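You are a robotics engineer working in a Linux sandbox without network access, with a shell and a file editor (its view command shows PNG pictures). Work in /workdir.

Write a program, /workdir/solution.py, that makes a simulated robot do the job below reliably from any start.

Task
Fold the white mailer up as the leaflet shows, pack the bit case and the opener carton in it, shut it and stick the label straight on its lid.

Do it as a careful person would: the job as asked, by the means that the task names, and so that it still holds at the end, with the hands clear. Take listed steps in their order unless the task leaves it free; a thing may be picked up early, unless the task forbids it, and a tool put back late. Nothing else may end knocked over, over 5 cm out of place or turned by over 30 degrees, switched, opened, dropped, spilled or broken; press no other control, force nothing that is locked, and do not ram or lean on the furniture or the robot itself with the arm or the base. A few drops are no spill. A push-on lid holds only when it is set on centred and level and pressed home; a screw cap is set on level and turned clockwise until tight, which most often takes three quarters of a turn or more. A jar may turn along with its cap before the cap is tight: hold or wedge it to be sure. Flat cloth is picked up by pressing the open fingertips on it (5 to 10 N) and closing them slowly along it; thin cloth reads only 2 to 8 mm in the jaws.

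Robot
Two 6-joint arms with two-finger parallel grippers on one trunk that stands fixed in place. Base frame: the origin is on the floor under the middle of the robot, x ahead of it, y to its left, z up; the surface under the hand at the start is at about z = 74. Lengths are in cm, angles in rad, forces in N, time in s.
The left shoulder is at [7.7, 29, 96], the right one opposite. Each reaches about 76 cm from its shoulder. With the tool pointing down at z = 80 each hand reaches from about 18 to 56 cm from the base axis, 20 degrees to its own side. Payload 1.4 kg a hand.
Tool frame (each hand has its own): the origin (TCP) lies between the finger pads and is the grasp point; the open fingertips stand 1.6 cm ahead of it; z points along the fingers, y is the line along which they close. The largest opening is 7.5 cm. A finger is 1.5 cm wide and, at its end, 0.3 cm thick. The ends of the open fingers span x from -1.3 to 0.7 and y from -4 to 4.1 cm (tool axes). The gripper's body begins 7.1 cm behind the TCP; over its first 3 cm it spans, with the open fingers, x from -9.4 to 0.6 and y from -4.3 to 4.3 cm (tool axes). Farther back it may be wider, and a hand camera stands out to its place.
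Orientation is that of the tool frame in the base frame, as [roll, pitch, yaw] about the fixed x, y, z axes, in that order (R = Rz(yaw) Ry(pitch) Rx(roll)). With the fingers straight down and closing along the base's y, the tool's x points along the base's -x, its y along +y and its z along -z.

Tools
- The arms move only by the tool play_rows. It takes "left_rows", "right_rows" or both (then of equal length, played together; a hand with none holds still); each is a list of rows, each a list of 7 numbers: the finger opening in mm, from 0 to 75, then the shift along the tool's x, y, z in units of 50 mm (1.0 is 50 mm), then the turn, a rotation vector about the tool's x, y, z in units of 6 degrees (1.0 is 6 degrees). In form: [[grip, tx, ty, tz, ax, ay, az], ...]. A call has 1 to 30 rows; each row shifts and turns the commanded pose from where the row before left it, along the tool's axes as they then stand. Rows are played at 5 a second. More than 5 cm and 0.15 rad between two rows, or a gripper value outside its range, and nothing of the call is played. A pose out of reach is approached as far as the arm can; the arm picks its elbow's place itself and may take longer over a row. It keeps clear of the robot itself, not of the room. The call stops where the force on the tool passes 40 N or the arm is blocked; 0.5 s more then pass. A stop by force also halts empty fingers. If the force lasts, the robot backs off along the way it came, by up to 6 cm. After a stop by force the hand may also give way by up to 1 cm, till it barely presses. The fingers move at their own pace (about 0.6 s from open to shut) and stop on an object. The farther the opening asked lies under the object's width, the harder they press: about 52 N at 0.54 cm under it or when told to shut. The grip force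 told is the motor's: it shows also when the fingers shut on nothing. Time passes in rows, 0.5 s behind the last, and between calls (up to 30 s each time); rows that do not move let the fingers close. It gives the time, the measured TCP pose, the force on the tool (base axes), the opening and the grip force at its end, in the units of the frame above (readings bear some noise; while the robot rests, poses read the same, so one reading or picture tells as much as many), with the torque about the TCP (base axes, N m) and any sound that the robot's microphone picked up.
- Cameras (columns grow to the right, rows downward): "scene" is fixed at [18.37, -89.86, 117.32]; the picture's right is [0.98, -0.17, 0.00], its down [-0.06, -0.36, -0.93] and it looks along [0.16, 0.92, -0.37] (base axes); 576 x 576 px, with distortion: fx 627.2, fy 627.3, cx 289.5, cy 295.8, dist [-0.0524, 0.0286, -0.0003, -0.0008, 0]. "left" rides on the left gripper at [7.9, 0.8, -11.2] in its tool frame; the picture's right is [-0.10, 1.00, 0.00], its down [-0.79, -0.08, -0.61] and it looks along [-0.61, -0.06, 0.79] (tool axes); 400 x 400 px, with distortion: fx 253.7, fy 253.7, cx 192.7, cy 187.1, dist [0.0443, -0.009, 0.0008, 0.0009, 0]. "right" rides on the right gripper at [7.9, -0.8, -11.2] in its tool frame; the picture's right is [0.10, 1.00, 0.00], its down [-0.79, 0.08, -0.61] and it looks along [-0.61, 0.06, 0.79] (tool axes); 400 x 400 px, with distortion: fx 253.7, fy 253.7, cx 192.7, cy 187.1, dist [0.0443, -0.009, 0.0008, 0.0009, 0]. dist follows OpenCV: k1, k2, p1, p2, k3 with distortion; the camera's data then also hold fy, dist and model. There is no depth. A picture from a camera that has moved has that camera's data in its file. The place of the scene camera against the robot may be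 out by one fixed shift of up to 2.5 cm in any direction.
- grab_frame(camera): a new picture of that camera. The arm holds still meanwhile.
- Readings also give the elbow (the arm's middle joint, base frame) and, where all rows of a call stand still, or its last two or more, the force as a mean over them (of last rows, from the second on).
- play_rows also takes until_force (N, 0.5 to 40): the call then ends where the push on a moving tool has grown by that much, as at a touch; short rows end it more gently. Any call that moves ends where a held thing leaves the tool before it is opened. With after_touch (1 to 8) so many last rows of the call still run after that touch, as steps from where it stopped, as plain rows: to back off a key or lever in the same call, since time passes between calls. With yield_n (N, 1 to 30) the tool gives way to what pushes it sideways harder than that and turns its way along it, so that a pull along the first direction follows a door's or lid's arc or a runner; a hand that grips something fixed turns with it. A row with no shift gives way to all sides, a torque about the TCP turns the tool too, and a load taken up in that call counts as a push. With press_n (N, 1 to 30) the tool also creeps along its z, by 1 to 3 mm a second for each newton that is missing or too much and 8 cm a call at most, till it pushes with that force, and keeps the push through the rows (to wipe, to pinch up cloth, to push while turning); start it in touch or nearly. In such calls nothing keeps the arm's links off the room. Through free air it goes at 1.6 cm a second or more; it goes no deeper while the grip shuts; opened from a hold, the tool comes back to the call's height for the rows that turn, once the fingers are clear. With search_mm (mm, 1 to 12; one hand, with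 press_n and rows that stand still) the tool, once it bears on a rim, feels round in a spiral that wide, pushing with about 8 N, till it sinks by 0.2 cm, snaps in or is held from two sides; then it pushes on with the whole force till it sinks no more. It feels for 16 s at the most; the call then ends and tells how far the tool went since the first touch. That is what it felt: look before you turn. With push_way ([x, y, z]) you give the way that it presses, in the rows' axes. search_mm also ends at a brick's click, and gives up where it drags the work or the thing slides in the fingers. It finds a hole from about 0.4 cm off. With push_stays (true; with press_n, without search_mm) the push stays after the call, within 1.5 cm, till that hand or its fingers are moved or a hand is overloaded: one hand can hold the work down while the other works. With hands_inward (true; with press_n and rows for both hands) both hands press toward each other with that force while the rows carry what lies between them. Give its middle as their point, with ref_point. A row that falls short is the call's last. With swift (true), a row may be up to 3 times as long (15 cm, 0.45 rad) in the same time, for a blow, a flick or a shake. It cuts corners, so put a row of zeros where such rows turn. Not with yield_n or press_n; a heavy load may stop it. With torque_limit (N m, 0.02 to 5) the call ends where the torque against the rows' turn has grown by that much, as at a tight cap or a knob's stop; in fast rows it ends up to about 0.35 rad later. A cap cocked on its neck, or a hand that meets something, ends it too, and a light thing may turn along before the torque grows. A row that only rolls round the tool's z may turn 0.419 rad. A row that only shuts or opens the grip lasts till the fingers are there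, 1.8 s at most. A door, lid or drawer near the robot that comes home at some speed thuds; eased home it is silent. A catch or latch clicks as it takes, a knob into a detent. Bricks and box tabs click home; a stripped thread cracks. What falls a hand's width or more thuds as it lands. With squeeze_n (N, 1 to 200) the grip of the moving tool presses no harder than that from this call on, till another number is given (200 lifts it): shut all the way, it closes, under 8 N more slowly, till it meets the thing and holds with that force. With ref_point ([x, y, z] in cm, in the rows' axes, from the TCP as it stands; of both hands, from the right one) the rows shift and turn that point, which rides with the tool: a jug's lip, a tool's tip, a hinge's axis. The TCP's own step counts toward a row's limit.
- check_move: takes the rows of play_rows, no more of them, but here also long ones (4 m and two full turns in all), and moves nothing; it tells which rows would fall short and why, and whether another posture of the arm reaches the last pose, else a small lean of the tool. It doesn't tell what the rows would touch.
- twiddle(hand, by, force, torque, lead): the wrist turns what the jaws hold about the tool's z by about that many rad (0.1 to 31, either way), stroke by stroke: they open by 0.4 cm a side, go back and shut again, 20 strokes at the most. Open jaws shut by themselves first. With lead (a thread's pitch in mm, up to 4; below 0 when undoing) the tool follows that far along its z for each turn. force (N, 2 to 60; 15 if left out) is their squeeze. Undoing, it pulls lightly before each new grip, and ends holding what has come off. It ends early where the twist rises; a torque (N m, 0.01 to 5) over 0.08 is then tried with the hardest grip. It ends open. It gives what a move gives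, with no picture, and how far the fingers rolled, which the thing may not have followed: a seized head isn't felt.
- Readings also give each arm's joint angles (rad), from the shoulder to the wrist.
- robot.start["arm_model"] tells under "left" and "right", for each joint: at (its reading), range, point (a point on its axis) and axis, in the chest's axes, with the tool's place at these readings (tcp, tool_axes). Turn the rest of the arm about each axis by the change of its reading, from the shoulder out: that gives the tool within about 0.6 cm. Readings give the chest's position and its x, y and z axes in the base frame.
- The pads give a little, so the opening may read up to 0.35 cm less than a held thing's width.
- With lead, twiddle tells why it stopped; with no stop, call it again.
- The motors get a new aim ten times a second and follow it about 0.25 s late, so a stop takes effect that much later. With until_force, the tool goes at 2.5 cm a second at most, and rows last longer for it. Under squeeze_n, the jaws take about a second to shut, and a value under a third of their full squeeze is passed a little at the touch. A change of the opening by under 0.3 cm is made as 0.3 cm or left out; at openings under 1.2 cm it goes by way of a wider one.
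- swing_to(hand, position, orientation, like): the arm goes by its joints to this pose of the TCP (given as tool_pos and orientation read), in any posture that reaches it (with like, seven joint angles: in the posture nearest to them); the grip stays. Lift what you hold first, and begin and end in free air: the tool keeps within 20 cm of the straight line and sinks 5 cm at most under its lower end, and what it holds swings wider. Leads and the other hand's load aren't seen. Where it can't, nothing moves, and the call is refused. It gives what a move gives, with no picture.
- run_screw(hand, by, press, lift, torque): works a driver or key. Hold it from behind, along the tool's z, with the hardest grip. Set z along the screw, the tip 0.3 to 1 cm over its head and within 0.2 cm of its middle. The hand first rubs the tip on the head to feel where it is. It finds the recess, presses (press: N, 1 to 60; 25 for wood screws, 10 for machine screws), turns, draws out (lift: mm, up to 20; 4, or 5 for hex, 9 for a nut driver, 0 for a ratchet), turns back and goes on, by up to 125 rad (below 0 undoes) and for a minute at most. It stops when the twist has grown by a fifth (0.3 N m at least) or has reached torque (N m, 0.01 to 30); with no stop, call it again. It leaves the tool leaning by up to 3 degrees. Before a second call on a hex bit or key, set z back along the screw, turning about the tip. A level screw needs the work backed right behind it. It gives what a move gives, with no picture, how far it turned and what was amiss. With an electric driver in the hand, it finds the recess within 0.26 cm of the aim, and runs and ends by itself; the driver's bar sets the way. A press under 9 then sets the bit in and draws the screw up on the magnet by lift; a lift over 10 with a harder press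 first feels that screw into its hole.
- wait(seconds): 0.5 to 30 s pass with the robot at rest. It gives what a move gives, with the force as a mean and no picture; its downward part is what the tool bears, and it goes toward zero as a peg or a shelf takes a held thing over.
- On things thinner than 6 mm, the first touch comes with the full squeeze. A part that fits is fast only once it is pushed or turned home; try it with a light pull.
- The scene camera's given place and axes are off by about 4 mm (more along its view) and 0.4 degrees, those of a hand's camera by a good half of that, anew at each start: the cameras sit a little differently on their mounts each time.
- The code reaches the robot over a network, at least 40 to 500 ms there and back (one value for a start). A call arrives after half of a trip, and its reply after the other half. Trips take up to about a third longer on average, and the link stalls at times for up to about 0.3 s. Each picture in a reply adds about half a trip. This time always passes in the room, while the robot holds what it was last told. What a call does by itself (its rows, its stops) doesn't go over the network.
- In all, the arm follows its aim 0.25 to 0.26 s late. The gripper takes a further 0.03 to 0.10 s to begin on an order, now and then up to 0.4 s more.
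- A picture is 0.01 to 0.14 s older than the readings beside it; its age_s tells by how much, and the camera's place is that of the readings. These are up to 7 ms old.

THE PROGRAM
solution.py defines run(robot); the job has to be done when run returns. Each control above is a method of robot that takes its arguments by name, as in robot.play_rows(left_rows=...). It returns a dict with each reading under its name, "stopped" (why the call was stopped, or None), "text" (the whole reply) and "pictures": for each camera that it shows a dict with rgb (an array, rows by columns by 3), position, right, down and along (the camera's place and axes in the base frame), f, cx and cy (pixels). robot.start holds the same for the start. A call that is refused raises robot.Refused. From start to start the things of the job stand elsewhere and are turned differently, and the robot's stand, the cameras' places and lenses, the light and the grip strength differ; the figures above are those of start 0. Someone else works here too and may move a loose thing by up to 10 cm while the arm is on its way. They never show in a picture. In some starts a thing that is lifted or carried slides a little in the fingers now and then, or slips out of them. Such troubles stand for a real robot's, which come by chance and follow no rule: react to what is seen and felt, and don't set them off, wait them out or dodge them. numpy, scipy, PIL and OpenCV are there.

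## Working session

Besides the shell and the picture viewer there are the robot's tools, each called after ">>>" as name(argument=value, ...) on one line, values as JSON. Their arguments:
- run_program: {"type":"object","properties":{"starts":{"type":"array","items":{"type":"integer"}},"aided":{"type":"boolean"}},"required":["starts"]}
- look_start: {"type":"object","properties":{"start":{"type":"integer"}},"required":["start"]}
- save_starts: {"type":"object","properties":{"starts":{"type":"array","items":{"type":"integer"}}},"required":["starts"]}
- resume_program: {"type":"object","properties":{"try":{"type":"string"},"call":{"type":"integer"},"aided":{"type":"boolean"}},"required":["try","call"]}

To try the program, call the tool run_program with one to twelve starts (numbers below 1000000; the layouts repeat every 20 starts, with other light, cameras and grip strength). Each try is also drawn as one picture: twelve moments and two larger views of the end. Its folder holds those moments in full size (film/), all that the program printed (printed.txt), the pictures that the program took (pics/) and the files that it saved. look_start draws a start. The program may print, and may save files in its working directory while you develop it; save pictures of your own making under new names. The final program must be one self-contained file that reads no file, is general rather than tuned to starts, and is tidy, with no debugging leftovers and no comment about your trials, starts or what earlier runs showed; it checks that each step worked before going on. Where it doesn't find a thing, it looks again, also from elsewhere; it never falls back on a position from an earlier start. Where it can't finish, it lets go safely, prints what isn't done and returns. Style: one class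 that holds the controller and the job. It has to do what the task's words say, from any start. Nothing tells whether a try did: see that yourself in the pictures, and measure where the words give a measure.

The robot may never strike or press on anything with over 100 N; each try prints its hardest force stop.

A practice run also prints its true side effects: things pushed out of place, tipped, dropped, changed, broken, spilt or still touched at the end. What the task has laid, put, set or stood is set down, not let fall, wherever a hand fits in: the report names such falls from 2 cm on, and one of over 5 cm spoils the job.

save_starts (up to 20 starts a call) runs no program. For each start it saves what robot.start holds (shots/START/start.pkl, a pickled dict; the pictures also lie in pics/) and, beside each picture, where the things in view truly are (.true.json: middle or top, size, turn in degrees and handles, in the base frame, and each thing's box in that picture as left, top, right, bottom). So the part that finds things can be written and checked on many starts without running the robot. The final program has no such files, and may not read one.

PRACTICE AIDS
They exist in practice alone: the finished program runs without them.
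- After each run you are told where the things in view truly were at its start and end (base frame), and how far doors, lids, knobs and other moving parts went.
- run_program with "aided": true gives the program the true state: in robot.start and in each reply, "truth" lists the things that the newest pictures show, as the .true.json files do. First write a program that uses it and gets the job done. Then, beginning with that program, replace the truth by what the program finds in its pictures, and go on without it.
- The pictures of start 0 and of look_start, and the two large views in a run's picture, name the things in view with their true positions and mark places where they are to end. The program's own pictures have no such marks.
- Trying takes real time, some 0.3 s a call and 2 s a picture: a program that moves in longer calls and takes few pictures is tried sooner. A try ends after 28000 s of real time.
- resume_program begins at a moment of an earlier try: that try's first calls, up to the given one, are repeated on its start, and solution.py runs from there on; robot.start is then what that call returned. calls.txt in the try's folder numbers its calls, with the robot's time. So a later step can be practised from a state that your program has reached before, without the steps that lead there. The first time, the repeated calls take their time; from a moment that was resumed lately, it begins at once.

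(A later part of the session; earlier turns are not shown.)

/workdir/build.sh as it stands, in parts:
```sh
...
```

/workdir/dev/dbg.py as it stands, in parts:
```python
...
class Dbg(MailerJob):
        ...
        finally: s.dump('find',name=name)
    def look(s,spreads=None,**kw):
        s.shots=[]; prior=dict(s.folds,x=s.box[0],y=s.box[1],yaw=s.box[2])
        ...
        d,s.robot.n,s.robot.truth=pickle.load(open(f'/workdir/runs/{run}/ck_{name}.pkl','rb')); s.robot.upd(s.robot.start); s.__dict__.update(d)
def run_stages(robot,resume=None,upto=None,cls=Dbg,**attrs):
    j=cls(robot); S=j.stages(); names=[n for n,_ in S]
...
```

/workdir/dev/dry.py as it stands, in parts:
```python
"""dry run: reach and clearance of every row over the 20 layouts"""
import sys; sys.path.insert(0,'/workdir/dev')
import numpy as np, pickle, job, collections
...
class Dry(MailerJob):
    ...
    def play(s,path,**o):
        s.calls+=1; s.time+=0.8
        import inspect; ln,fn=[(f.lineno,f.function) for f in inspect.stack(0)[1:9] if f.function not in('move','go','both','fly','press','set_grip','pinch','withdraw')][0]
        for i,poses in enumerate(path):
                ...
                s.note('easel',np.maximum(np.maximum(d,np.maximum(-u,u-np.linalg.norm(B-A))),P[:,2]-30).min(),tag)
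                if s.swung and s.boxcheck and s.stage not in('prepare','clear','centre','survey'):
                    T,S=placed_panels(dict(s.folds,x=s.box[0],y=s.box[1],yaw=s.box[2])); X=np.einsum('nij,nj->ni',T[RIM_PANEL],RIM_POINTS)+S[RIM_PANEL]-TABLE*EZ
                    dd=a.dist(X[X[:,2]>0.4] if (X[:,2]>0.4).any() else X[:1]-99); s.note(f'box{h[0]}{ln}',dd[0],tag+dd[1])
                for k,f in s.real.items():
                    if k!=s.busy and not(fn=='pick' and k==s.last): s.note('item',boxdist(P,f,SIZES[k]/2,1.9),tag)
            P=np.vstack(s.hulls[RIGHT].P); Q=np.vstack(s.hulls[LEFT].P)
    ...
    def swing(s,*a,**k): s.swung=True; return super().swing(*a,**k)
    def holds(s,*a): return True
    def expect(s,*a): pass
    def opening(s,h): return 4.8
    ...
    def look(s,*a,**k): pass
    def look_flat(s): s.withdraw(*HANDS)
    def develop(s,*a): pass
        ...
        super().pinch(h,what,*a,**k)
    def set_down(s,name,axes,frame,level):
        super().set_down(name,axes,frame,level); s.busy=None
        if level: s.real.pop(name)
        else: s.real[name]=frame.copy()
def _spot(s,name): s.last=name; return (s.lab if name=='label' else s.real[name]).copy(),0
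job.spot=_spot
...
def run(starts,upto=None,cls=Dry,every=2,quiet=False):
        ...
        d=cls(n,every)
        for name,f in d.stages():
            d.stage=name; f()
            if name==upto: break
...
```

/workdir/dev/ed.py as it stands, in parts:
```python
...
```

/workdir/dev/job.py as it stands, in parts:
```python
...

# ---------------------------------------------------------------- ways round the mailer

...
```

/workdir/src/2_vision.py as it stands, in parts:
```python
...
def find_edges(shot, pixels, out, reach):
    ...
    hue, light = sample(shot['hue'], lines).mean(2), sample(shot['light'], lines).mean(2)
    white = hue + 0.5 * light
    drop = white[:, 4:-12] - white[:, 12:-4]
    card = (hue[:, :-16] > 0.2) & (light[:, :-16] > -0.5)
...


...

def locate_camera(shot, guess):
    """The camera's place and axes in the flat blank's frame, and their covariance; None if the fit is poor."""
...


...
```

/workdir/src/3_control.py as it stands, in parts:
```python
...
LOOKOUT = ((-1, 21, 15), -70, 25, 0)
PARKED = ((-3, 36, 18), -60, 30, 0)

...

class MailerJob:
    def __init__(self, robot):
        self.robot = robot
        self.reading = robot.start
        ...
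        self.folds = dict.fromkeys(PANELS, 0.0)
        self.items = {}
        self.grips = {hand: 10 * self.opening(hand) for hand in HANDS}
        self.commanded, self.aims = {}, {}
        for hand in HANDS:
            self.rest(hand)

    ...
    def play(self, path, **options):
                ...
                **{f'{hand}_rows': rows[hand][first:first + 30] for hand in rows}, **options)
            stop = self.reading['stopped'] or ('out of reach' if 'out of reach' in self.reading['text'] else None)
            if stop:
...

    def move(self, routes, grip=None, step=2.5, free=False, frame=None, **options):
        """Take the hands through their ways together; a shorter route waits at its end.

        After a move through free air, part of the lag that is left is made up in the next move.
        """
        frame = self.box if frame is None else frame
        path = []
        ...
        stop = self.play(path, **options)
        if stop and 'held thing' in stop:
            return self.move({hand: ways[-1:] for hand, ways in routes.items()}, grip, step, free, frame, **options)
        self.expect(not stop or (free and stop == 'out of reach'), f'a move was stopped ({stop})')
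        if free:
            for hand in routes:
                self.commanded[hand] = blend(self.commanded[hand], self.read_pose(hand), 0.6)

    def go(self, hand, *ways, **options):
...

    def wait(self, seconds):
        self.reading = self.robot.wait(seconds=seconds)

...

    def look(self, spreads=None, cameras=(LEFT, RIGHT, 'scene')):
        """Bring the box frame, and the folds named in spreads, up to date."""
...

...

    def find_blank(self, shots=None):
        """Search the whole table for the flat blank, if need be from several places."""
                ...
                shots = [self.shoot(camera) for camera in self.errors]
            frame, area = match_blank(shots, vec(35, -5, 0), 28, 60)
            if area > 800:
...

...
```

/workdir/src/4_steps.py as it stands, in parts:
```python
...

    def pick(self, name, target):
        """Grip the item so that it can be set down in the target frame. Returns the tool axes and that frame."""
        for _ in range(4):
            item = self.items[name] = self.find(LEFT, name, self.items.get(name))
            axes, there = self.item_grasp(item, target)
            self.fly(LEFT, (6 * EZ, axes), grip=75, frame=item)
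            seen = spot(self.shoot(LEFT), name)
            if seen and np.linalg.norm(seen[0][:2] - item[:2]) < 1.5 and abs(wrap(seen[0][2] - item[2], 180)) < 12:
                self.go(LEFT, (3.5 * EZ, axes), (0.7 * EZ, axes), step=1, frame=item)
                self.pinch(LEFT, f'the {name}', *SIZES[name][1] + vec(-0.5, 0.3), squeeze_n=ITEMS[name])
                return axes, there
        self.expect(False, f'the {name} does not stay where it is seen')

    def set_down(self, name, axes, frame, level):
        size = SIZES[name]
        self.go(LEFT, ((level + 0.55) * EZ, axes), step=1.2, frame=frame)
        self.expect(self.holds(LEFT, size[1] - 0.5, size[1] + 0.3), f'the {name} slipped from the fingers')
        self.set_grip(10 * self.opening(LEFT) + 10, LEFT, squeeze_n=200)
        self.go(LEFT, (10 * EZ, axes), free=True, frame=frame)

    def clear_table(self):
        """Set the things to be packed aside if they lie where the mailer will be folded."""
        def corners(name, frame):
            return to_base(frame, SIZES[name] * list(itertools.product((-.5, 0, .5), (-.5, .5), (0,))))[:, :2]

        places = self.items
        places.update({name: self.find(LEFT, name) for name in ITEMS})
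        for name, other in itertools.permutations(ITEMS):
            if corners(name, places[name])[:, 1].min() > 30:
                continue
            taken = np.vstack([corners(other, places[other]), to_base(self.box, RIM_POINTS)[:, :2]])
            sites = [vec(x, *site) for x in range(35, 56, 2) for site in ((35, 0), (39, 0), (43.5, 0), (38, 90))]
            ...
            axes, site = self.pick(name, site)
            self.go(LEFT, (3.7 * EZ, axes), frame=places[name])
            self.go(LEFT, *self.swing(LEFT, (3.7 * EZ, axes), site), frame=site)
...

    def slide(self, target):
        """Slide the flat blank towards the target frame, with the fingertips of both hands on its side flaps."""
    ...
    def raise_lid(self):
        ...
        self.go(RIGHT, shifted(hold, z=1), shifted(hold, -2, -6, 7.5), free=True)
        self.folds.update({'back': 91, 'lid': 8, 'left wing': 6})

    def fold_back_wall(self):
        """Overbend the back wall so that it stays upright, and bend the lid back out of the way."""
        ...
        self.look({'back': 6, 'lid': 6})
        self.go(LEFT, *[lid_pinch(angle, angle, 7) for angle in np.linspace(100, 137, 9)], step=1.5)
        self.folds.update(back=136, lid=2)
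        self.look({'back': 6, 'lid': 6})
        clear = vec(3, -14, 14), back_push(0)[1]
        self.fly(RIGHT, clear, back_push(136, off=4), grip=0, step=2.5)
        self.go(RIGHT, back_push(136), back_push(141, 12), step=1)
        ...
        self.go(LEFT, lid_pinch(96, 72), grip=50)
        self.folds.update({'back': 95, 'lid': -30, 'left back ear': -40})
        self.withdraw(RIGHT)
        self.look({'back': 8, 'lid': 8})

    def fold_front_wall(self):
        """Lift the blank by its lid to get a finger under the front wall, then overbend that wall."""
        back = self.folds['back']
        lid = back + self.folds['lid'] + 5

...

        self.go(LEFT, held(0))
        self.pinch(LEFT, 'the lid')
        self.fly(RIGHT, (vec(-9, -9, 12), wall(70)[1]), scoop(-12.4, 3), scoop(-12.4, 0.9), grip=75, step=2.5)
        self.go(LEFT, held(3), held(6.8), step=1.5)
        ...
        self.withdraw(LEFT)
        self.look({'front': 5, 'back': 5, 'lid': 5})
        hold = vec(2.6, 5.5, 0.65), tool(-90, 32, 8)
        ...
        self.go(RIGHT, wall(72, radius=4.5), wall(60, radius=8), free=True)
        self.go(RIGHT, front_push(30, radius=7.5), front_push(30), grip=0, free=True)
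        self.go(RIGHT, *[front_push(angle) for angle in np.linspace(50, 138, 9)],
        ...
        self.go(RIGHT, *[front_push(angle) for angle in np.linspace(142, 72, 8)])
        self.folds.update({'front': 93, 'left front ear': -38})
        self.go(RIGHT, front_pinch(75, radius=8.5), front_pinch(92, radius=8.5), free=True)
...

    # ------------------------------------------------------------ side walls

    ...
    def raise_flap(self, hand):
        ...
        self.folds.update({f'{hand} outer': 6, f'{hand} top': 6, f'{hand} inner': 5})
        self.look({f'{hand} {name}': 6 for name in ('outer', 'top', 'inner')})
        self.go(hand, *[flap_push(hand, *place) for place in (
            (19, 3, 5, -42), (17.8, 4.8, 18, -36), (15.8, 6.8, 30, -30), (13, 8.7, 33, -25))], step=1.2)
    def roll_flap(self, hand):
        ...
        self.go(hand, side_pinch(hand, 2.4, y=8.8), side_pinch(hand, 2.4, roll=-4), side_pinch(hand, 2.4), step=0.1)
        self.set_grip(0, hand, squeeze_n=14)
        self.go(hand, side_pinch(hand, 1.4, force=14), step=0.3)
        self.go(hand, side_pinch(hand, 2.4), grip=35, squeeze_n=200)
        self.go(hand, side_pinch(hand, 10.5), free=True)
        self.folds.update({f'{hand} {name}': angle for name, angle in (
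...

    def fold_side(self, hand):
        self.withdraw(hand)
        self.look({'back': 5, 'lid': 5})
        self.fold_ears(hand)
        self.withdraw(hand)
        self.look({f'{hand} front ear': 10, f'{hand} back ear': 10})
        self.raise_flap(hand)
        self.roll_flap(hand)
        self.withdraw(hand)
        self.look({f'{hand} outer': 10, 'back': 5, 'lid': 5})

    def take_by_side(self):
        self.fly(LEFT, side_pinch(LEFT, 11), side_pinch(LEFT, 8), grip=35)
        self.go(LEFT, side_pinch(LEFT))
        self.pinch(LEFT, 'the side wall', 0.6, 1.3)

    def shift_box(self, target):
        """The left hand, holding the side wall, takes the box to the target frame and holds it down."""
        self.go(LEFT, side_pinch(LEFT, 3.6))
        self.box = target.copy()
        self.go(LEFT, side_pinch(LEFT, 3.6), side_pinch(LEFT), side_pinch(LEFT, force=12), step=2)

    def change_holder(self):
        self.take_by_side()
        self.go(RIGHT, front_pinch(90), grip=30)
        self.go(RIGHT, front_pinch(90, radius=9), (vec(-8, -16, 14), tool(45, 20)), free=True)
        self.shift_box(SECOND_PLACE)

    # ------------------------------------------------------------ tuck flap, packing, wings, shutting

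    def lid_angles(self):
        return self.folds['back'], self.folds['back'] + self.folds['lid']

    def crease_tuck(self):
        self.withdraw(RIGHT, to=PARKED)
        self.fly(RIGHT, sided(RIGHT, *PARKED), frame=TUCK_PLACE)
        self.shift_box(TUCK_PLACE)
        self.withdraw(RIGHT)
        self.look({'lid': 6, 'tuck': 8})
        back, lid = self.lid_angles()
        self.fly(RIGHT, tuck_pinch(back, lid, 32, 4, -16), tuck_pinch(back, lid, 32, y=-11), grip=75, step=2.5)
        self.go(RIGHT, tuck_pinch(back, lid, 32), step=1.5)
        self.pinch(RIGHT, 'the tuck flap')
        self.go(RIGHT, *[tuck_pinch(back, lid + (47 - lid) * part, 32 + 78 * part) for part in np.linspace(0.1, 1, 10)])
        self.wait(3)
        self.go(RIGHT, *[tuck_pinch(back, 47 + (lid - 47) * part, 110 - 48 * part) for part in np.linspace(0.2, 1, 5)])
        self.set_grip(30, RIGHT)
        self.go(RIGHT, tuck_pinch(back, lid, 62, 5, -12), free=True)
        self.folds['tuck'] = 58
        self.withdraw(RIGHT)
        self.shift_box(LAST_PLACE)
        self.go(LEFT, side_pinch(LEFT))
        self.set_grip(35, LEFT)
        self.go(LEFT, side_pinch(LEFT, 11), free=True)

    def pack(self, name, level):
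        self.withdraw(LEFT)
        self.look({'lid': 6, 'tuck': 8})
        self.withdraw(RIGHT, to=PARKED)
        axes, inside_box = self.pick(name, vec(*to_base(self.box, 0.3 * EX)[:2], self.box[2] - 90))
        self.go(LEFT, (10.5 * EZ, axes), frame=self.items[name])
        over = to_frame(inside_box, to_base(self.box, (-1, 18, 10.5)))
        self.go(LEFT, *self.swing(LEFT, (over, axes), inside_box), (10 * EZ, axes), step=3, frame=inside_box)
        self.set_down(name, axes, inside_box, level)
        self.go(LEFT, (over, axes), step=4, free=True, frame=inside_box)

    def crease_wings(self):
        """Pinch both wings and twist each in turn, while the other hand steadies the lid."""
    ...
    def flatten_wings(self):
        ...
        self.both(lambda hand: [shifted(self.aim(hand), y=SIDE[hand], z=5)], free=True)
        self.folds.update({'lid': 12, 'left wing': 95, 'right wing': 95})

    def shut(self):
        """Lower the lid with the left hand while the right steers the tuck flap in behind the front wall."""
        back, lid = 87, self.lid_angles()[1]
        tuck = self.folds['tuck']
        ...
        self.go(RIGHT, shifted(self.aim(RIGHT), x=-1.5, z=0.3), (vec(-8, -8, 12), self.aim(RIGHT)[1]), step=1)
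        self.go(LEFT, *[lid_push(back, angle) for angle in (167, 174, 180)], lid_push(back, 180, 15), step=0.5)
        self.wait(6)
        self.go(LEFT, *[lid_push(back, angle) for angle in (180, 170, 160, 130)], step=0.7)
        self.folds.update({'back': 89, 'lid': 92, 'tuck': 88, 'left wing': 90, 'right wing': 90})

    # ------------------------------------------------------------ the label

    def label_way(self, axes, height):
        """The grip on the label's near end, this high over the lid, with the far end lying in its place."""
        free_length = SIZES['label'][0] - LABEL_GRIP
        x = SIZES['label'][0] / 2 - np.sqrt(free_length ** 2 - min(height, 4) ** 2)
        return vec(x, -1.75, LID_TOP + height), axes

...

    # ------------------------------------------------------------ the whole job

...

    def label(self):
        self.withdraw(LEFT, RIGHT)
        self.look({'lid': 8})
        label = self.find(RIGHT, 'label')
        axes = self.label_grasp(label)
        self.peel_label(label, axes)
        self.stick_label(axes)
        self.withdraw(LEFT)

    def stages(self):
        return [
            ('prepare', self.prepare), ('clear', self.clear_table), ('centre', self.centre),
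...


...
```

```bash
cd /workdir/dev && cp -r ../src ../src_c13 && cat > e1.py <<'EOF'
from ed import *
# ---------------- vision
between(V,"    white = hue + 0.5 * light\n","    ends = ","""    drop = hue[:, 4:-12] - hue[:, 12:-4] + 0.5 * np.abs(light[:, 4:-12] - light[:, 12:-4])
    card = (hue[:, :-16] > 0.15) & (light[:, :-16] > -0.7)
""")
sub(V,"def locate_camera(shot, guess):",'''def mailer_corners(state):
    turns, shifts = placed_panels(state)
    return [outline @ turn[:, :2].T + shift for (*_, outline), turn, shift in zip(PANELS.values(), turns, shifts)]


def table_votes(shot):
    """A small picture that is +1 where card hides the table and -1 where wood is seen."""
    rows, columns = np.indices(shot['hue'].shape)
    rays = np.stack([columns - shot['cx'], rows - shot['cy'], np.full(rows.shape, shot['f'])], -1) @ shot['axes'].T
    ground = shot['eye'] + rays * (TABLE - shot['eye'][2]) / np.minimum(rays[..., 2:], -1e-3)
    card = (np.abs(ground[..., :2] - (39, 0)) < (18, 50)).all(2) & (shot['hue'] > 0.15) & (shot['light'] > -0.7)
    wood = (np.abs(shot['hue'] + 0.06) < 0.16) & (shot['light'] > -1)
    return cv2.resize(card.astype(np.float32) - wood, None, fx=0.25, fy=0.25, interpolation=cv2.INTER_AREA)


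def match_outline(shots, prior, spreads, doubts):
    """The state in which the mailer covers most card and least wood, and how much of what it covers is wood."""
    corners = np.vstack(mailer_corners(prior))
    views = [(shot, table_votes(shot)) for shot in shots if ((corners - shot['eye']) @ shot['axes'][:, 2]).min() > 5]
    cuts = np.cumsum([len(outline) for *_, outline in PANELS.values()])[:-1]

    def covered(state):
        points, found = np.vstack(mailer_corners(state)), []
        for shot, votes in views:
            mask = np.zeros(votes.shape, np.uint8)
            for outline in np.split((4 * project(shot, points) - 6).astype(np.int32), cuts):
                cv2.fillConvexPoly(mask, outline, 1, shift=4)
            found.append(votes[mask > 0])
        return np.concatenate(found)

    def merit(state):
        return covered(state).sum() - 8 * sum(np.log1p(((state[name] - prior[name]) / spread) ** 2)
                                              for name, spread in spreads.items())

    def best_of(state, choices):
        others = [dict(state, **dict(zip(choices, values))) for values in itertools.product(*choices.values())]
        return max([state] + others, key=merit)

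    shifts = np.arange(-9, 10, 3)
    best = best_of(prior, {'x': prior['x'] + shifts, 'y': prior['y'] + shifts, 'yaw': prior['yaw'] + vec(-15, 0, 15)})
    for scale in (2, 1, 1, 0.5, 0.5, 0.25, 0.25):
        if scale >= 1:
            best = best_of(best, doubts)
        for name, spread in spreads.items():
            best = best_of(best, {name: best[name] + scale * spread * vec(-2, -1, 1, 2)})
    return best, (covered(best) < 0).mean()


def fit_mailer(shots, prior, doubts):
    """The state that the shots show, or None if they are unclear. Doubts lists far angles that folds may have."""
    def loose(name):
        locked = prior.get(name.split()[0] + ' inner', 0) > 90 and 'wing' not in name
        return name in doubts or (prior[name] and not locked)

    spreads = {'x': 1, 'y': 1, 'yaw': 2.5, **{name: 6 for name in PANELS if loose(name)}}
    rough, wood = match_outline(shots, prior, spreads, doubts)
    prior = {name: rough[name] if name in ('x', 'y', 'yaw') or abs(rough[name] - value) > 15 else value
             for name, value in prior.items()}
    state, _, misses = fit_edges(shots, rough, prior, spreads, (0.15, 0.005), (8, 5, 3, 2))
    return state if wood < 0.12 and (np.abs(misses) < 0.7).sum() > max(60, 0.55 * len(misses)) else None


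def locate_camera(shot, guess):''')
# ---------------- control
between(C,"    def look(self, spreads=None","    def look_flat",'''    def shoot_past_fingers(self, camera):
        """A shot in which the camera's own fingers are blacked out."""
        shot = self.shoot(camera)
        if camera in HANDS:
            tips = TIP + np.outer((-0.5, 0.5), self.opening(camera) * EY)
            first, last = np.sort(project({**shot, **shot['mount']}, tips)[:, 0]).astype(int)
            shot['light'][262:] = shot['light'][140:, :first + 8] = shot['light'][140:, last - 8:] = -5
        return shot

    def look(self, doubts=None):
        """Bring the box frame and the folds up to date; if the view is poor, the idle hands look from elsewhere."""
        idle = [hand for hand in HANDS if self.grips[hand] == 75]
        for station in (None, *OTHER_LOOKOUTS):
            if station and idle:
                self.withdraw(*idle, to=station)
            prior = dict(self.folds, x=self.box[0], y=self.box[1], yaw=self.box[2])
            state = fit_mailer([self.shoot_past_fingers(camera) for camera in self.errors], prior, doubts or {})
            if state:
                self.box, self.folds = frame_of(state), {name: state[name] for name in PANELS}
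                return
        self.expect(False, 'the mailer is not seen clearly')

''')
sub(C,"PARKED = (","OTHER_LOOKOUTS = ((-3, 20, 21), -55, 5, 0), ((2, 27, 19), -70, 20, 0)\nPARKED = (")
between(C,"    def find_blank(self, shots=None):","            frame, area = match_blank(shots, vec(35",'''    def find_blank(self):
        """Search the whole table for the flat blank, if need be from several places."""
        for stand in (None, ((26, 22, 22), -25, 5, 0), ((30, 34, 18), -60, 20, 0), ((34, 12, 24), 0, -5, 0)):
            if stand:
                self.both(lambda hand: self.swing(hand, sided(hand, *stand), ORIGIN),
                          grip=75, step=4, free=True, frame=ORIGIN)
            shots = [self.shoot(camera) for camera in self.errors]
''')
sub(C,"        self.items = {}\n","        self.items = {}\n        self.carried = None\n        self.clicks = 0\n")
sub(C,"            stop = self.reading['stopped'] or","            self.clicks += str(self.reading.get('heard')).count('click')\n            stop = self.reading['stopped'] or")
sub(C,"    def wait(self, seconds):\n",'''    def back_out(self, hand):
        """Open a pinch, draw the fingers back along themselves and raise them over the walls."""
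        point, axes = self.tip(hand)
        self.go(hand, (point, axes))
        if self.holds(hand, 0.1, 7):
            self.set_grip(10 * self.opening(hand) + 25, hand, squeeze_n=200)
        if point[2] < 15 or abs(point[1]) < 15:
            point = point - 7 * axes[:, 2]
            self.go(hand, (point, axes), (np.maximum(point, (-np.inf, -np.inf, 15)), axes), free=True)

    def wait(self, seconds):
''')
# ---------------- steps
between(S,"    def pick(self, name, target):","    def clear_table",'''    def pick(self, name, target):
        """Grip the item and lift it a little. Returns the tool axes, and the target frame for that grip."""
        for _ in range(4):
            item = self.items[name] = self.find(LEFT, name, self.items.get(name))
            axes, there = self.item_grasp(item, target)
            self.fly(LEFT, (6 * EZ, axes), grip=75, frame=item)
            seen = spot(self.shoot(LEFT), name)
            if seen and np.linalg.norm(seen[0][:2] - item[:2]) < 1.5 and abs(wrap(seen[0][2] - item[2], 180)) < 12:
                self.go(LEFT, (3.5 * EZ, axes), (0.7 * EZ, axes), step=1, frame=item)
                self.pinch(LEFT, f'the {name}', *SIZES[name][1] + vec(-0.5, 0.3), squeeze_n=ITEMS[name])
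                self.carried = name, axes
                self.carry([(3.7 * EZ, axes)], item)
                return axes, there
        self.expect(False, f'the {name} does not stay where it is seen')

    def carry(self, ways, frame, step=2.5):
        """Move the held item; if it slips out, note where that was."""
        name = self.carried[0]
        self.go(LEFT, *ways, step=step, frame=frame, loaded=True)
        if not self.holds(LEFT, *SIZES[name][1] + vec(-0.5, 0.3)):
            self.items[name], self.carried = self.tip(LEFT, ORIGIN)[0] * (1, 1, 0), None
            self.expect(False, f'the {name} slipped from the fingers')

    def set_down(self, frame, level):
        name, axes = self.carried
        self.carry([((level + 0.55) * EZ, axes)], frame, step=1.2)
        self.set_grip(10 * self.opening(LEFT) + 10, LEFT, squeeze_n=200)
        self.items[name], self.carried = frame, None
        self.go(LEFT, (10 * EZ, axes), free=True, frame=frame)

''')
between(S,"            self.go(LEFT, (3.7 * EZ, axes), frame=places[name])","    def slide",'''            self.carry(self.swing(LEFT, (3.7 * EZ, axes), site), site)
            self.set_down(site, 0)

''')
sub(S,"places.update({name: self.find(LEFT, name) for name in ITEMS})","places.update({name: self.find(LEFT, name, places.get(name)) for name in ITEMS})")
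sub(C,"    def move(self, routes, grip=None, step=2.5, free=False, frame=None, **options):","    def move(self, routes, grip=None, step=2.5, free=False, frame=None, loaded=False, **options):")
sub(C,'''        After a move through free air, part of the lag that is left is made up in the next move.
''','''        After a move through free air, part of the lag that is left is made up in the next move.
        A loaded move ends where the held thing leaves the hand.
''')
sub(C,'''        if stop and 'held thing' in stop:
            return self.move({hand: ways[-1:] for hand, ways in routes.items()}, grip, step, free, frame, **options)
''','''        if stop and 'held thing' in stop:
            if loaded:
                self.wait(0.5)
            else:
                self.move({hand: ways[-1:] for hand, ways in routes.items()}, grip, step, free, frame, **options)
            return
''')
between(S,"    def fold_back_wall(self):","        self.go(LEFT, *[lid_pinch(angle, angle, 7) for angle in np.linspace(100",'''    def lid_angles(self):
        """The angles of the back wall and the lid from the table."""
        return self.folds['back'], self.folds['back'] + self.folds['lid']

    def take_lid(self, way):
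        if gap(self.tip(LEFT), way)[0] > 3:
            self.fly(LEFT, shifted(way, y=11, z=2), grip=75)
        self.go(LEFT, way, step=1.5)
        self.pinch(LEFT, 'the lid')

    def drag_blank(self):
        """Take the blank by its upright lid to where it is folded; the floor trails behind the lid."""
        self.withdraw(RIGHT)
        target, trail = FIRST_PLACE + (-0.3, -0.3, 1), vec(4, 2.5, 3)
        for _ in range(3):
            self.box = target + trail
            self.go(LEFT, lid_pinch(98, 98, 2), step=1.5)
            self.expect(self.holds(LEFT), 'the lid slipped from the fingers')
            self.box = target.copy()
            self.withdraw(RIGHT)
            self.look({'back': (75, 85, 95), 'lid': (-10, 5, 20)})
            if (np.abs(self.box - target) < (0.8, 1.5, 4)).all():
                break
            trail += target - self.box

    def fold_back_wall(self):
        """Overbend the back wall so that it stays upright, and bend the lid back out of the way."""
        if self.folds['back'] < 25:
            self.centre()
            self.lift_wing()
            self.raise_lid()
        else:
            back, lid = self.lid_angles()
            self.take_lid(lid_pinch(back, lid))
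            self.go(LEFT, *[lid_pinch(*angles, 7) for angles in np.linspace((back, lid), (98, 98), 6)], step=1.5)
        self.drag_blank()
''')
sub(S,'''        self.folds.update(back=136, lid=2)
        self.look({'back': 6, 'lid': 6})
''','''        self.folds.update(back=136, lid=2)
        self.look()
        self.expect(self.holds(LEFT) and abs(self.folds['back'] - 136) < 12, 'the back wall does not follow the lid')
''')
sub(S,'''        self.folds.update({'back': 95, 'lid': -30, 'left back ear': -40})
        self.withdraw(RIGHT)
        self.look({'back': 8, 'lid': 8})
''','''        self.folds.update({'back': 95, 'lid': -30, 'left wing': 10, 'left back ear': -42, 'right back ear': -42})
        self.withdraw(RIGHT)
        self.look()
        self.expect(self.folds['back'] > 84 and self.folds['lid'] < -12, 'the back wall springs back')
''')
sub(S,"self.folds.update({'back': 91, 'lid': 8, 'left wing': 6})","self.folds.update({'back': 85, 'lid': 12, 'left wing': 6})")
between(S,"    def fold_front_wall(self):","        back = self.folds['back']\n",'''    def raise_front_wall(self):
        """Lift the blank by its lid to get a finger under the front wall, and turn that wall upright."""
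''')
sub(S,'''        self.go(LEFT, held(0))
        self.pinch(LEFT, 'the lid')
''','''        self.take_lid(held(0))
''')
between(S,"        self.look({'front': 5, 'back': 5, 'lid': 5})","        self.go(RIGHT, front_push(30, radius=7.5)",'''        self.box[0] += 1.5
        self.look()

    def fold_front_wall(self):
        """Overbend the front wall while the left hand holds the floor down, and keep hold of that wall."""
        if self.folds['front'] < 38:
            self.raise_front_wall()
        hold = vec(2.6, 5.5, 0.65), tool(-90, 32, 8)
        self.fly(LEFT, shifted(hold, -2.6, 9.5, 9.5), shifted(hold, z=2.5), grip=0, step=2.5)
        self.press(LEFT, [hold], 23)
        if self.holds(RIGHT):
            self.go(RIGHT, front_pinch(88, 0, 3.8, 26, -5))
            self.set_grip(20, RIGHT)
            self.go(RIGHT, front_pinch(72, 0, 4.5, 26, -5), free=True)
        self.go(RIGHT, front_pinch(60, 0, 8, 26, -5), free=True)
''')
between(S,"        self.folds.update({'front': 93, 'left front ear': -38})","    # ------------------------------------------------------------ side walls",'''        self.folds.update({'front': 92, 'left front ear': -38, 'right front ear': -38})
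        self.go(RIGHT, front_pinch(75, radius=8.5), free=True)
        self.take_front_wall()
        self.go(LEFT, shifted(hold, z=1), shifted(hold, -1.6, 0.5, 8.5), shifted(hold, -2, 10, 12), free=True)

    def take_front_wall(self):
        angle = self.folds['front']
        self.fly(RIGHT, front_pinch(angle, radius=8.5), step=2.5)
        self.set_grip(35, RIGHT)
        self.go(RIGHT, front_pinch(angle), step=1.5)
        self.pinch(RIGHT, 'the front wall')
        self.go(RIGHT, front_pinch(92, 10))

''')
sub(S,'''        self.look({f'{hand} {name}': 6 for name in ('outer', 'top', 'inner')})
''','''        self.look()
        self.expect(self.holds(holder, most=1.3), 'the mailer slipped from the fingers')
        self.expect(placed_height(self.folds, f'{hand} inner') > 1, 'the finger did not get under the side flap')
''')
between(S,"        self.set_grip(0, hand, squeeze_n=14)","        self.go(hand, side_pinch(hand, 10.5), free=True)",'''        self.clicks = 0
        for squeeze, depth, force in ((14, 1, 14), (22, 0.4, 20), (32, 0.2, 26)):
            self.set_grip(0, hand, squeeze_n=squeeze)
            self.go(hand, side_pinch(hand, 2.4 - depth, force=force), step=0.3)
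            self.go(hand, side_pinch(hand, self.tip(hand)[0][2]))
            self.set_grip(12, hand, squeeze_n=200)
            if self.clicks >= 2:
                break
            self.go(hand, side_pinch(hand, 2.6), step=0.5)
        self.set_grip(35, hand)
''')
between(S,"    def fold_side(self, hand):","    def take_by_side",'''    def fold_side(self, hand):
        ears = {f'{hand} {wall} ear': (-40, 0, 45, 85) for wall in ('front', 'back')}
        if self.folds[f'{hand} outer'] < 80:
            (self.hold_by_front if hand == LEFT else self.hold_by_side)()
            self.withdraw(hand)
            self.look()
            if min(self.folds[ear] for ear in ears) < 65:
                self.fold_ears(hand)
                self.withdraw(hand)
                self.look(ears)
                self.expect(min(self.folds[ear] for ear in ears) > 55, f'the {hand} ears spring back')
            self.raise_flap(hand)
            self.roll_flap(hand)
            self.withdraw(hand)
            self.look(side_doubts(hand))
        self.expect(self.folds[f'{hand} outer'] > 80, f'the {hand} side wall does not lock')

    def hold_by_front(self):
        """The right hand, pinching the front wall, puts the box in its first place and holds it down."""
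        if not self.holds(RIGHT):
            self.take_front_wall()
        self.go(RIGHT, front_pinch(92, 1))
        self.box = FIRST_PLACE + (1, 0, 0)
        self.go(RIGHT, front_pinch(92, 1), front_pinch(92, 15), step=1)

''')
between(S,"    def take_by_side(self):","    # ------------------------------------------------------------ tuck flap",'''    def hold_by_side(self, target=SECOND_PLACE):
        """The left hand, pinching the side wall, takes the box to the target frame and holds it down."""
        if not self.holds(LEFT, 0.6, 1.3):
            self.fly(LEFT, side_pinch(LEFT, 11), side_pinch(LEFT, 8), grip=35)
            self.go(LEFT, side_pinch(LEFT))
            self.pinch(LEFT, 'the side wall', 0.6, 1.3)
        if self.holds(RIGHT):
            self.go(RIGHT, front_pinch(90), grip=30)
            self.go(RIGHT, front_pinch(90, radius=9), (vec(-8, -16, 14), tool(45, 20)), free=True)
        elif target[1] < self.box[1]:
            self.fly(RIGHT, sided(RIGHT, *PARKED), frame=target)
        self.go(LEFT, side_pinch(LEFT, 3.6))
        self.box = target.copy()
        self.go(LEFT, side_pinch(LEFT, 3.6), side_pinch(LEFT), side_pinch(LEFT, force=12), step=2)
        self.expect(self.holds(LEFT, 0.6, 1.3), 'the side wall slipped from the fingers')

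''')
between(S,'''    def lid_angles(self):
        return self.folds''',"        back, lid = self.lid_angles()\n        self.fly(RIGHT, tuck_pinch",'''    def crease_tuck(self):
        self.withdraw(RIGHT, to=PARKED)
        self.hold_by_side(TUCK_PLACE)
        self.withdraw(RIGHT)
        self.look()
''')
between(S,"        self.shift_box(LAST_PLACE)","    def crease_wings",'''        self.look({'tuck': (0, 20, 40, 60)})
        self.expect(self.folds['tuck'] > 45, 'the tuck flap springs back')

    def stand_box(self):
        """Leave the box standing in its last place, with both hands free to look at it."""
        self.withdraw(*[hand for hand in HANDS if not self.holds(hand, most=1.3)])
        if not self.holds(LEFT, most=1.3):
            self.look()
        if self.holds(LEFT, most=1.3) or (np.abs(self.box - LAST_PLACE) > (2.5, 3.5, 10)).any():
            self.hold_by_side(LAST_PLACE)
            self.go(LEFT, side_pinch(LEFT))
            self.set_grip(35, LEFT)
            self.go(LEFT, side_pinch(LEFT, 11), free=True)
            self.withdraw(*HANDS)
            self.look()

    def pack(self, name, level):
        self.stand_box()
        self.withdraw(RIGHT, to=PARKED)
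        inside_box, axes = vec(*to_base(self.box, 0.3 * EX)[:2], self.box[2] - 90), tool(90, 15)
        if np.linalg.norm(self.items[name][:2] - self.box[:2]) > 7:
            axes, inside_box = self.pick(name, inside_box)
            beside = to_frame(inside_box, to_base(self.box, (-1, 19, 3.7))), axes
            self.carry([*self.swing(LEFT, beside, inside_box), shifted(beside, z=6), (9.7 * EZ, axes)], inside_box)
            self.set_down(inside_box, level)
        else:
            self.fly(LEFT, (12 * EZ, axes), grip=75, frame=inside_box)
        seen = spot(self.shoot(LEFT), name)
        self.go(LEFT, shifted(self.aim(LEFT), x=-1, y=18), step=4, free=True)
        if not seen or np.linalg.norm(seen[0][:2] - self.box[:2]) > 5:
            self.items[name] = vec(*to_base(self.box, 20 * EY)[:2], 0)
            self.expect(False, f'the {name} is not in the box')

''')
sub(S,"        self.folds.update({'lid': 12, 'left wing': 95, 'right wing': 95})\n",'''        self.folds.update({'back': 87, 'lid': 16, 'left wing': 95, 'right wing': 95})

    def fold_wings(self):
        wings = {f'{hand} wing': (10, 40, 65, 95) for hand in HANDS}
        self.stand_box()
        if min(self.folds[wing] for wing in wings) < 45:
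            self.crease_wings()
            self.look()
        self.flatten_wings()
        self.withdraw(*HANDS)
        self.look(wings)
        self.expect(min(self.folds[wing] for wing in wings) > 83, 'the wings spring back')
''')
between(S,'''        back, lid = 87, self.lid_angles()[1]''',"        self.go(LEFT, *[lid_push(back, angle) for angle in (167",'''        back, lid = 88, self.lid_angles()[1]
        tuck = self.folds['tuck']
        start = tuck_push(back, lid, tuck, 1.2)
        self.move({LEFT: self.swing(LEFT, (vec(10, 12, 14), tool(-90, 45))) + [lid_push(back, lid, off=2.5)],
                   RIGHT: self.swing(RIGHT, shifted(start, y=-14, z=1)) + [shifted(start, y=-4, z=2)]},
                  grip=0, free=True)
        if lid < 128:
            self.go(RIGHT, shifted(start, z=0.7), *[tuck_push(back, angle, tuck + 0.35 * (angle - lid), 1.2)
                                                    for angle in np.linspace(lid, 126, 5)], step=1)
            self.go(LEFT, lid_push(back, 122, off=2), lid_push(back, 122), lid_push(back, 128), step=0.8)
            self.move({LEFT: [lid_push(back, angle) for angle in (132, 136, 140)],
                       RIGHT: [tuck_push(back, angle, tuck + 8, 1.2) for angle in (130, 132, 134)]}, step=0.8)
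        else:
            self.go(LEFT, lid_push(back, 140), step=0.8)
        self.go(RIGHT, tuck_push(back, 136, tuck - 12, 2.5), tuck_push(back, 139, tuck - 10),
                *[tuck_push(back, 139, angle) for angle in np.linspace(tuck, 116, 6)], step=0.7)
        for angle, bend, radius in ((143, 116, 3.8), (148, 116, 3.6), (153, 114, 3.3), (157, 110, 3)):
            self.move({LEFT: [lid_push(back, angle + 3.5)], RIGHT: [tuck_push(back, angle, bend, radius)]}, step=0.5)
        self.go(RIGHT, shifted(self.aim(RIGHT), x=-2, z=0.6), (vec(-8, -8, 12), self.aim(RIGHT)[1]), step=1)
''')
sub(S,"    def shut(self):\n","    def lower_lid(self):\n")
sub(S,'''        self.folds.update({'back': 89, 'lid': 92, 'tuck': 88, 'left wing': 90, 'right wing': 90})
''','''        self.folds.update({'back': 89, 'lid': 92, 'tuck': 88, 'left wing': 90, 'right wing': 90})

    def shut(self):
        if self.folds['lid'] < 82:
            self.lower_lid()
            self.withdraw(*HANDS)
            self.look(LID_DOUBTS)
        self.expect(self.folds['lid'] > 82, 'the lid does not stay shut')
''')
s=open('/workdir/'+S).read(); s=s[:s.index("    # ------------------------------------------------------------ the whole job")]
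s+='''    def label(self):
        label = self.find(RIGHT, 'label')
        axes = self.label_grasp(label)
        self.peel_label(label, axes)
        self.stick_label(axes)
        self.withdraw(LEFT)

    # ------------------------------------------------------------ the whole job

    def prepare(self):
        self.find_blank()
        self.survey(WIDE_STATIONS)

    def square_blank(self):
        self.centre()
        self.survey(CLOSE_STATIONS)

    def steps(self):
        """Each step's name, its method, and the angles at which a failed attempt may leave its folds."""
        return [
            ('find the mailer', self.prepare, None),
            ('make room', self.clear_table, None),
            ('square the mailer', self.square_blank, None),
            ('fold the back wall', self.fold_back_wall, {'back': range(0, 110, 12), 'lid': range(-30, 31, 15)}),
            ('fold the front wall', self.fold_front_wall, {'front': range(0, 110, 12)}),
            ('fold the left side', lambda: self.fold_side(LEFT), side_doubts(LEFT)),
            ('fold the right side', lambda: self.fold_side(RIGHT), side_doubts(RIGHT)),
            ('crease the tuck flap', self.crease_tuck, {'tuck': range(0, 70, 15)}),
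            ('pack the bit case', lambda: self.pack('bit case', CARD), {}),
            ('pack the opener carton', lambda: self.pack('opener carton', CARD + SIZES['bit case'][2]), {}),
            ('fold the wings', self.fold_wings,
             {'lid': range(-30, 31, 15), **{f'{hand} wing': (10, 40, 65, 95) for hand in HANDS}}),
            ('shut the lid', self.shut, LID_DOUBTS),
            ('stick the label on', self.label, {})]

    def let_go(self):
        """Put back what is being carried and take both hands off the work."""
        if self.carried:
            name, axes = self.carried
            self.carry([shifted(self.tip(LEFT), z=10 - self.tip(LEFT)[0][2])], self.box)
            self.carry(self.swing(LEFT, (10 * EZ, axes), self.items[name]), self.items[name])
            self.set_down(self.items[name], 0)
        for hand in HANDS:
            self.back_out(hand)

    def attempt(self, name, *actions):
        try:
            for action in actions:
                action()
        except (RuntimeError, self.robot.Refused) as trouble:
            print(f'Trying to {name}: {trouble}.')
            return False
        return True

    def complete(self, name, step, doubts):
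        """Do a step; after a failure, let go, see how things stand and take it up again."""
        def review():
            if doubts is not None:
                self.withdraw(*HANDS)
                self.look(doubts)

        return self.attempt(name, step) or any(self.attempt(name, self.let_go, review, step) for _ in range(3))

    def run(self):
        steps = self.steps()
        while steps and self.complete(*steps[0]):
            del steps[0]
        if steps:
            any(self.attempt('let go', self.let_go) for _ in range(3))
            print('Not done: ' + ', '.join(name for name, *_ in steps) + '.')


def run(robot):
    MailerJob(robot).run()
'''
open('/workdir/'+S,'w').write(s)
sub(C,"\n\nclass MailerJob:",'''
LID_DOUBTS = {'lid': range(10, 95, 12), 'tuck': (45, 60, 88)}


def side_doubts(hand):
    return {f'{hand} outer': (0, 20, 40, 60, 90), f'{hand} top': (0, 40, 81), f'{hand} inner': (0, 45, 98)}


class MailerJob:''')
sub(G,"# ---------------------------------------------------------------- ways round",'''def placed_height(folds, name):
    """How high the highest corner of a panel stands."""
    turn, shift = panel_poses(folds)[name]
    return (PANELS[name][3] @ turn[2, :2] + shift[2]).max()


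# ---------------------------------------------------------------- ways round''')
EOF
python e1.py && cd .. && ./build.sh && cd dev && cat > e2.py <<'EOF'
from ed import *
D='dev/dbg.py'
between(D,"    def look(s,spreads=None,**kw):","    def look_flat",'''    def look(s,doubts=None):
        s.shots=[]; prior=dict(s.folds,x=s.box[0],y=s.box[1],yaw=s.box[2]); fe,mo=job.fit_edges,job.match_outline; q=[]
        def spy(*a):
            out=fe(*a); q.append(f'{(np.abs(out[2])<0.7).sum()}/{len(out[2])}'); return out
        def spy2(*a):
            out=mo(*a); q.append(f'w{out[1]:.2f}'); return out
        job.fit_edges,job.match_outline=spy,spy2
        try: super().look(doubts)
        finally:
            job.fit_edges,job.match_outline=fe,mo; s.dump('look',prior=prior,doubts=doubts,result=dict(s.folds,x=s.box[0],y=s.box[1],yaw=s.box[2]))
            t=f"{s.robot.n} LOOK {s.where()} {s.box} "+' '.join(f'{SHORT[k]}{v:.0f}' for k,v in s.folds.items() if k in SHORT and abs(v-prior[k])>2.5)+' '+' '.join(q)
            if s.aided:
                st=s.true_state(); t+=f' ERR {s.box-frame_of(st)} '+' '.join(f'{SHORT[k]}{s.folds[k]-st[k]:+.0f}' for k in NAME if k in st and abs(s.folds[k]-st[k])>3.5)
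            log(re.sub(r'\\[ +','[',re.sub(r'  +',' ',t)))
    def attempt(s,name,*actions):
        def wrapped(a):
            def f():
                try: a()
                except (RuntimeError,s.robot.Refused) as e:
                    log('!!!! FAIL',name,e,[f'{x.name}:{x.lineno}' for x in traceback.extract_tb(e.__traceback__)[1:] if x.name not in PLUMB]); pickle.dump(s.trace,open('trace.pkl','wb'))
                    s.shots=[]; s.shoot('scene'); s.dump('fail'); raise
            return f
        return super().attempt(name,*map(wrapped,actions))
    def steps(s): return [x for x,k in zip(super().steps(),KEYS) if k in s.todo]
    def complete(s,name,*a):
        s.stage=KEYS[[x[0] for x in MailerJob.steps(s)].index(name)]; s.save(s.stage); return super().complete(name,*a)
''')
sub(D,"PLUMB={","KEYS='prepare clear square back front left right tuck case carton wings shut label'.split()\nPLUMB={'expect','look','dump','carry','find','survey','shoot_past_fingers',")
s=open('/workdir/'+D).read(); s=s[:s.index("def run_stages")]+'''def run_stages(robot,resume=None,upto='label',cls=Dbg,**attrs):
    j=cls(robot); first=0
    if resume: j.load(*resume); first=KEYS.index(resume[1])
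    j.__dict__.update(attrs); j.todo=KEYS[first:KEYS.index(upto)+1]
    try: j.run(); j.save('end')
    except Exception as e:
        log(traceback.format_exc()[-900:]); print('CRASH',j.stage,repr(e)); pickle.dump(j.trace,open('trace.pkl','wb'))
'''
open('/workdir/'+D,'w').write(s)
D='dev/dry.py'
sub(D,"        for name,f in d.stages():\n","        for name,(_,f,_) in zip('prepare clear square back front left right tuck case carton wings shut label'.split(),d.steps()):\n")
sub(D,"    def holds(s,*a): return True\n","    def holds(s,h,*a,**k): return h in s.held and s.grips[h]==0\n    held=frozenset()\n    def set_grip(s,g,*hands,**k):\n        s.held=s.held|set(hands) if g==0 else s.held-set(hands); super().set_grip(g,*hands,**k)\n    def raise_lid(s): s.held=s.held|{LEFT}; super().raise_lid()\n    def raise_front_wall(s): s.held=s.held|{RIGHT}; super().raise_front_wall()\n")
sub(D,"('prepare','clear','centre','survey')","('prepare','clear','square')")
sub(D,"""    def set_down(s,name,axes,frame,level):
        super().set_down(name,axes,frame,level); s.busy=None""","""    def set_down(s,frame,level):
        name=s.carried[0]; super().set_down(frame,level); s.busy=None; s.packed=frame""")
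sub(D,"(s.lab if name=='label' else s.real[name]).copy()","(s.lab if name=='label' else s.real[name] if name in s.real else s.packed).copy()")
sub(D,"'pinch','withdraw')","'pinch','withdraw','carry')")
sub(D,"        s.calls+=1;","        s.held=frozenset(h for h in s.held if s.grips[h]==0 or s.stage in('back','front')); s.calls+=1;")
EOF
python e2.py && cd ../tmp && time python ../dev/dry.py "[1,8,19,12]" x b 2>&1 | cut -c1-230
```

```text
time 673 calls 289 {'prepare': 54, 'clear': 48, 'square': 123, 'back': 321, 'front': 148, 'left': 259, 'right': 290, 'tuck': 74, 'case': 129, 'carton': 85, 'wings': 133, 'shut': 106, 'label': 206}
('prepare', 'reach') 1 7.7@8[r66:0/8j4]
('square', 'reach') 1 1.8@19[r61:11/12j4]
('back', 'reach') 4 5.2@1[l1272:2/5j3] 5.2@8[l1272:2/5j3] 5.2@12[l1272:2/5j3] 5.2@19[l1272:2/5j3]
('front', 'plate') 4 1.2@1[r1303:12/13] 1.2@8[r1303:12/13] 1.2@12[r1303:12/13] 1.2@19[r1303:12/13]
('front', 'boxl1323') 4 1.3@1[l1323:8/9body] 1.3@8[l1323:8/9body] 1.3@12[l1323:8/9body] 1.3@19[l1323:8/9body]
('left', 'reach') 4 7.7@1[l1369:16/20j3] 7.7@8[l1369:16/20j3] 7.7@12[l1369:16/20j3] 7.7@19[l1369:16/20j3]
('left', 'item') 2 0.9@8[l1385:15/16] 0.9@19[l1385:15/16]
('right', 'boxl1451') 4 1.0@1[l1451:12/13tip] 1.0@8[l1451:12/13tip] 1.0@12[l1451:12/13tip] 1.0@19[l1451:12/13tip]
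('case', 'item') 1 0.9@12[l1114:5/6]
('case', 'boxl1111') 2 1.2@8[l1111:2/12fin] 1.2@19[l1111:2/12fin]
('carton', 'boxl1505') 2 0.4@1[l1505:10/26fin] 1.1@12[l1505:16/31fin]
('wings', 'reach') 4 7.8@1[l1554:2/3j6] 7.8@8[l1554:2/3j6] 7.8@12[l1554:2/3j6] 7.8@19[l1554:2/3j6]
('wings', 'feeder') 1 1.2@12[r1554:0/3]
('shut', 'hands') 4 1.4@1[1584:4/17] 1.4@8[1584:4/17] 1.4@12[1584:4/17] 1.4@19[1584:4/17]
('label', 'reach') 4 4.7@1[r1624:17/18j4] 5.1@8[r1639:0/2j6] 6.0@12[r1638:6/7j4] 7.4@19[r1638:6/7j6]
('label', 'hands') 1 1.4@19[1640:6/24]
real	0m22.055s
user	0m22.044s
sys	0m0.088s
```

```bash
cd /workdir/dev && cat > e3.py <<'EOF'
from ed import *
sub(S,"(-1, 19, 3.7)","(-2, 20.5, 3.7)")
sub('dev/dry.py',"                for k,f in s.real.items():\n","""                if s.carried and h==LEFT and s.stage!='clear':
                    nm,ax=s.carried; p,R=s.commanded[h]; C=(SIZES[nm]*list(itertools.product(np.linspace(-.5,.5,7),(-.5,.5),(0,1)))-0.7*EZ)@ax@R.T+p+R@TIP-TABLE*EZ; Q=to_frame(s.box,C+TABLE*EZ)
                    d=np.maximum(np.abs(np.maximum(np.abs(Q[:,0])-5.4,np.abs(Q[:,1])-9)),Q[:,2]-6.5).min(); s.note('load',d,tag)
                for k,f in s.real.items():
""")
EOF
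python e3.py; cd .. && ./build.sh; cd tmp;  python ../dev/dry.py "range(0,20)" carton b 2>&1 | grep "case\|carton\|clear" | cut -c1-230
```

```text
time 551 calls 255 {'prepare': 49, 'clear': 120, 'square': 127, 'back': 321, 'front': 148, 'left': 259, 'right': 290, 'tuck': 74, 'case': 113, 'carton': 81}
('case', 'item') 1 0.9@12[l1114:5/6]
('case', 'boxl1111') 5 1.0@15[l1111:23/24cam] 1.2@7[l1111:2/12fin] 1.2@8[l1111:2/12fin] 1.2@13[l1111:2/12fin] 1.2@19[l1111:2/12fin]
('carton', 'boxl1111') 1 1.2@0[l1111:2/12fin]
('carton', 'boxl1505') 6 1.0@10[l1505:8/27body] 1.2@1[l1505:10/27fin] 1.2@5[l1505:10/27fin] 1.2@15[l1505:10/27fin] 1.2@17[l1505:10/27fin]
```

```bash
cd /workdir && ./build.sh && cat solution.py && python -c "
import sys; sys.path.insert(0,'dev'); import job; print('ok')" && grep -n "20.5, 3.7" src/4_steps.py
```

```text
import sys; sys.path.insert(0,'/workdir/dev')
from dbg import run_stages
def run(robot): run_stages(robot)
ok
410:            beside = to_frame(inside_box, to_base(self.box, (-2, 20.5, 3.7))), axes
```

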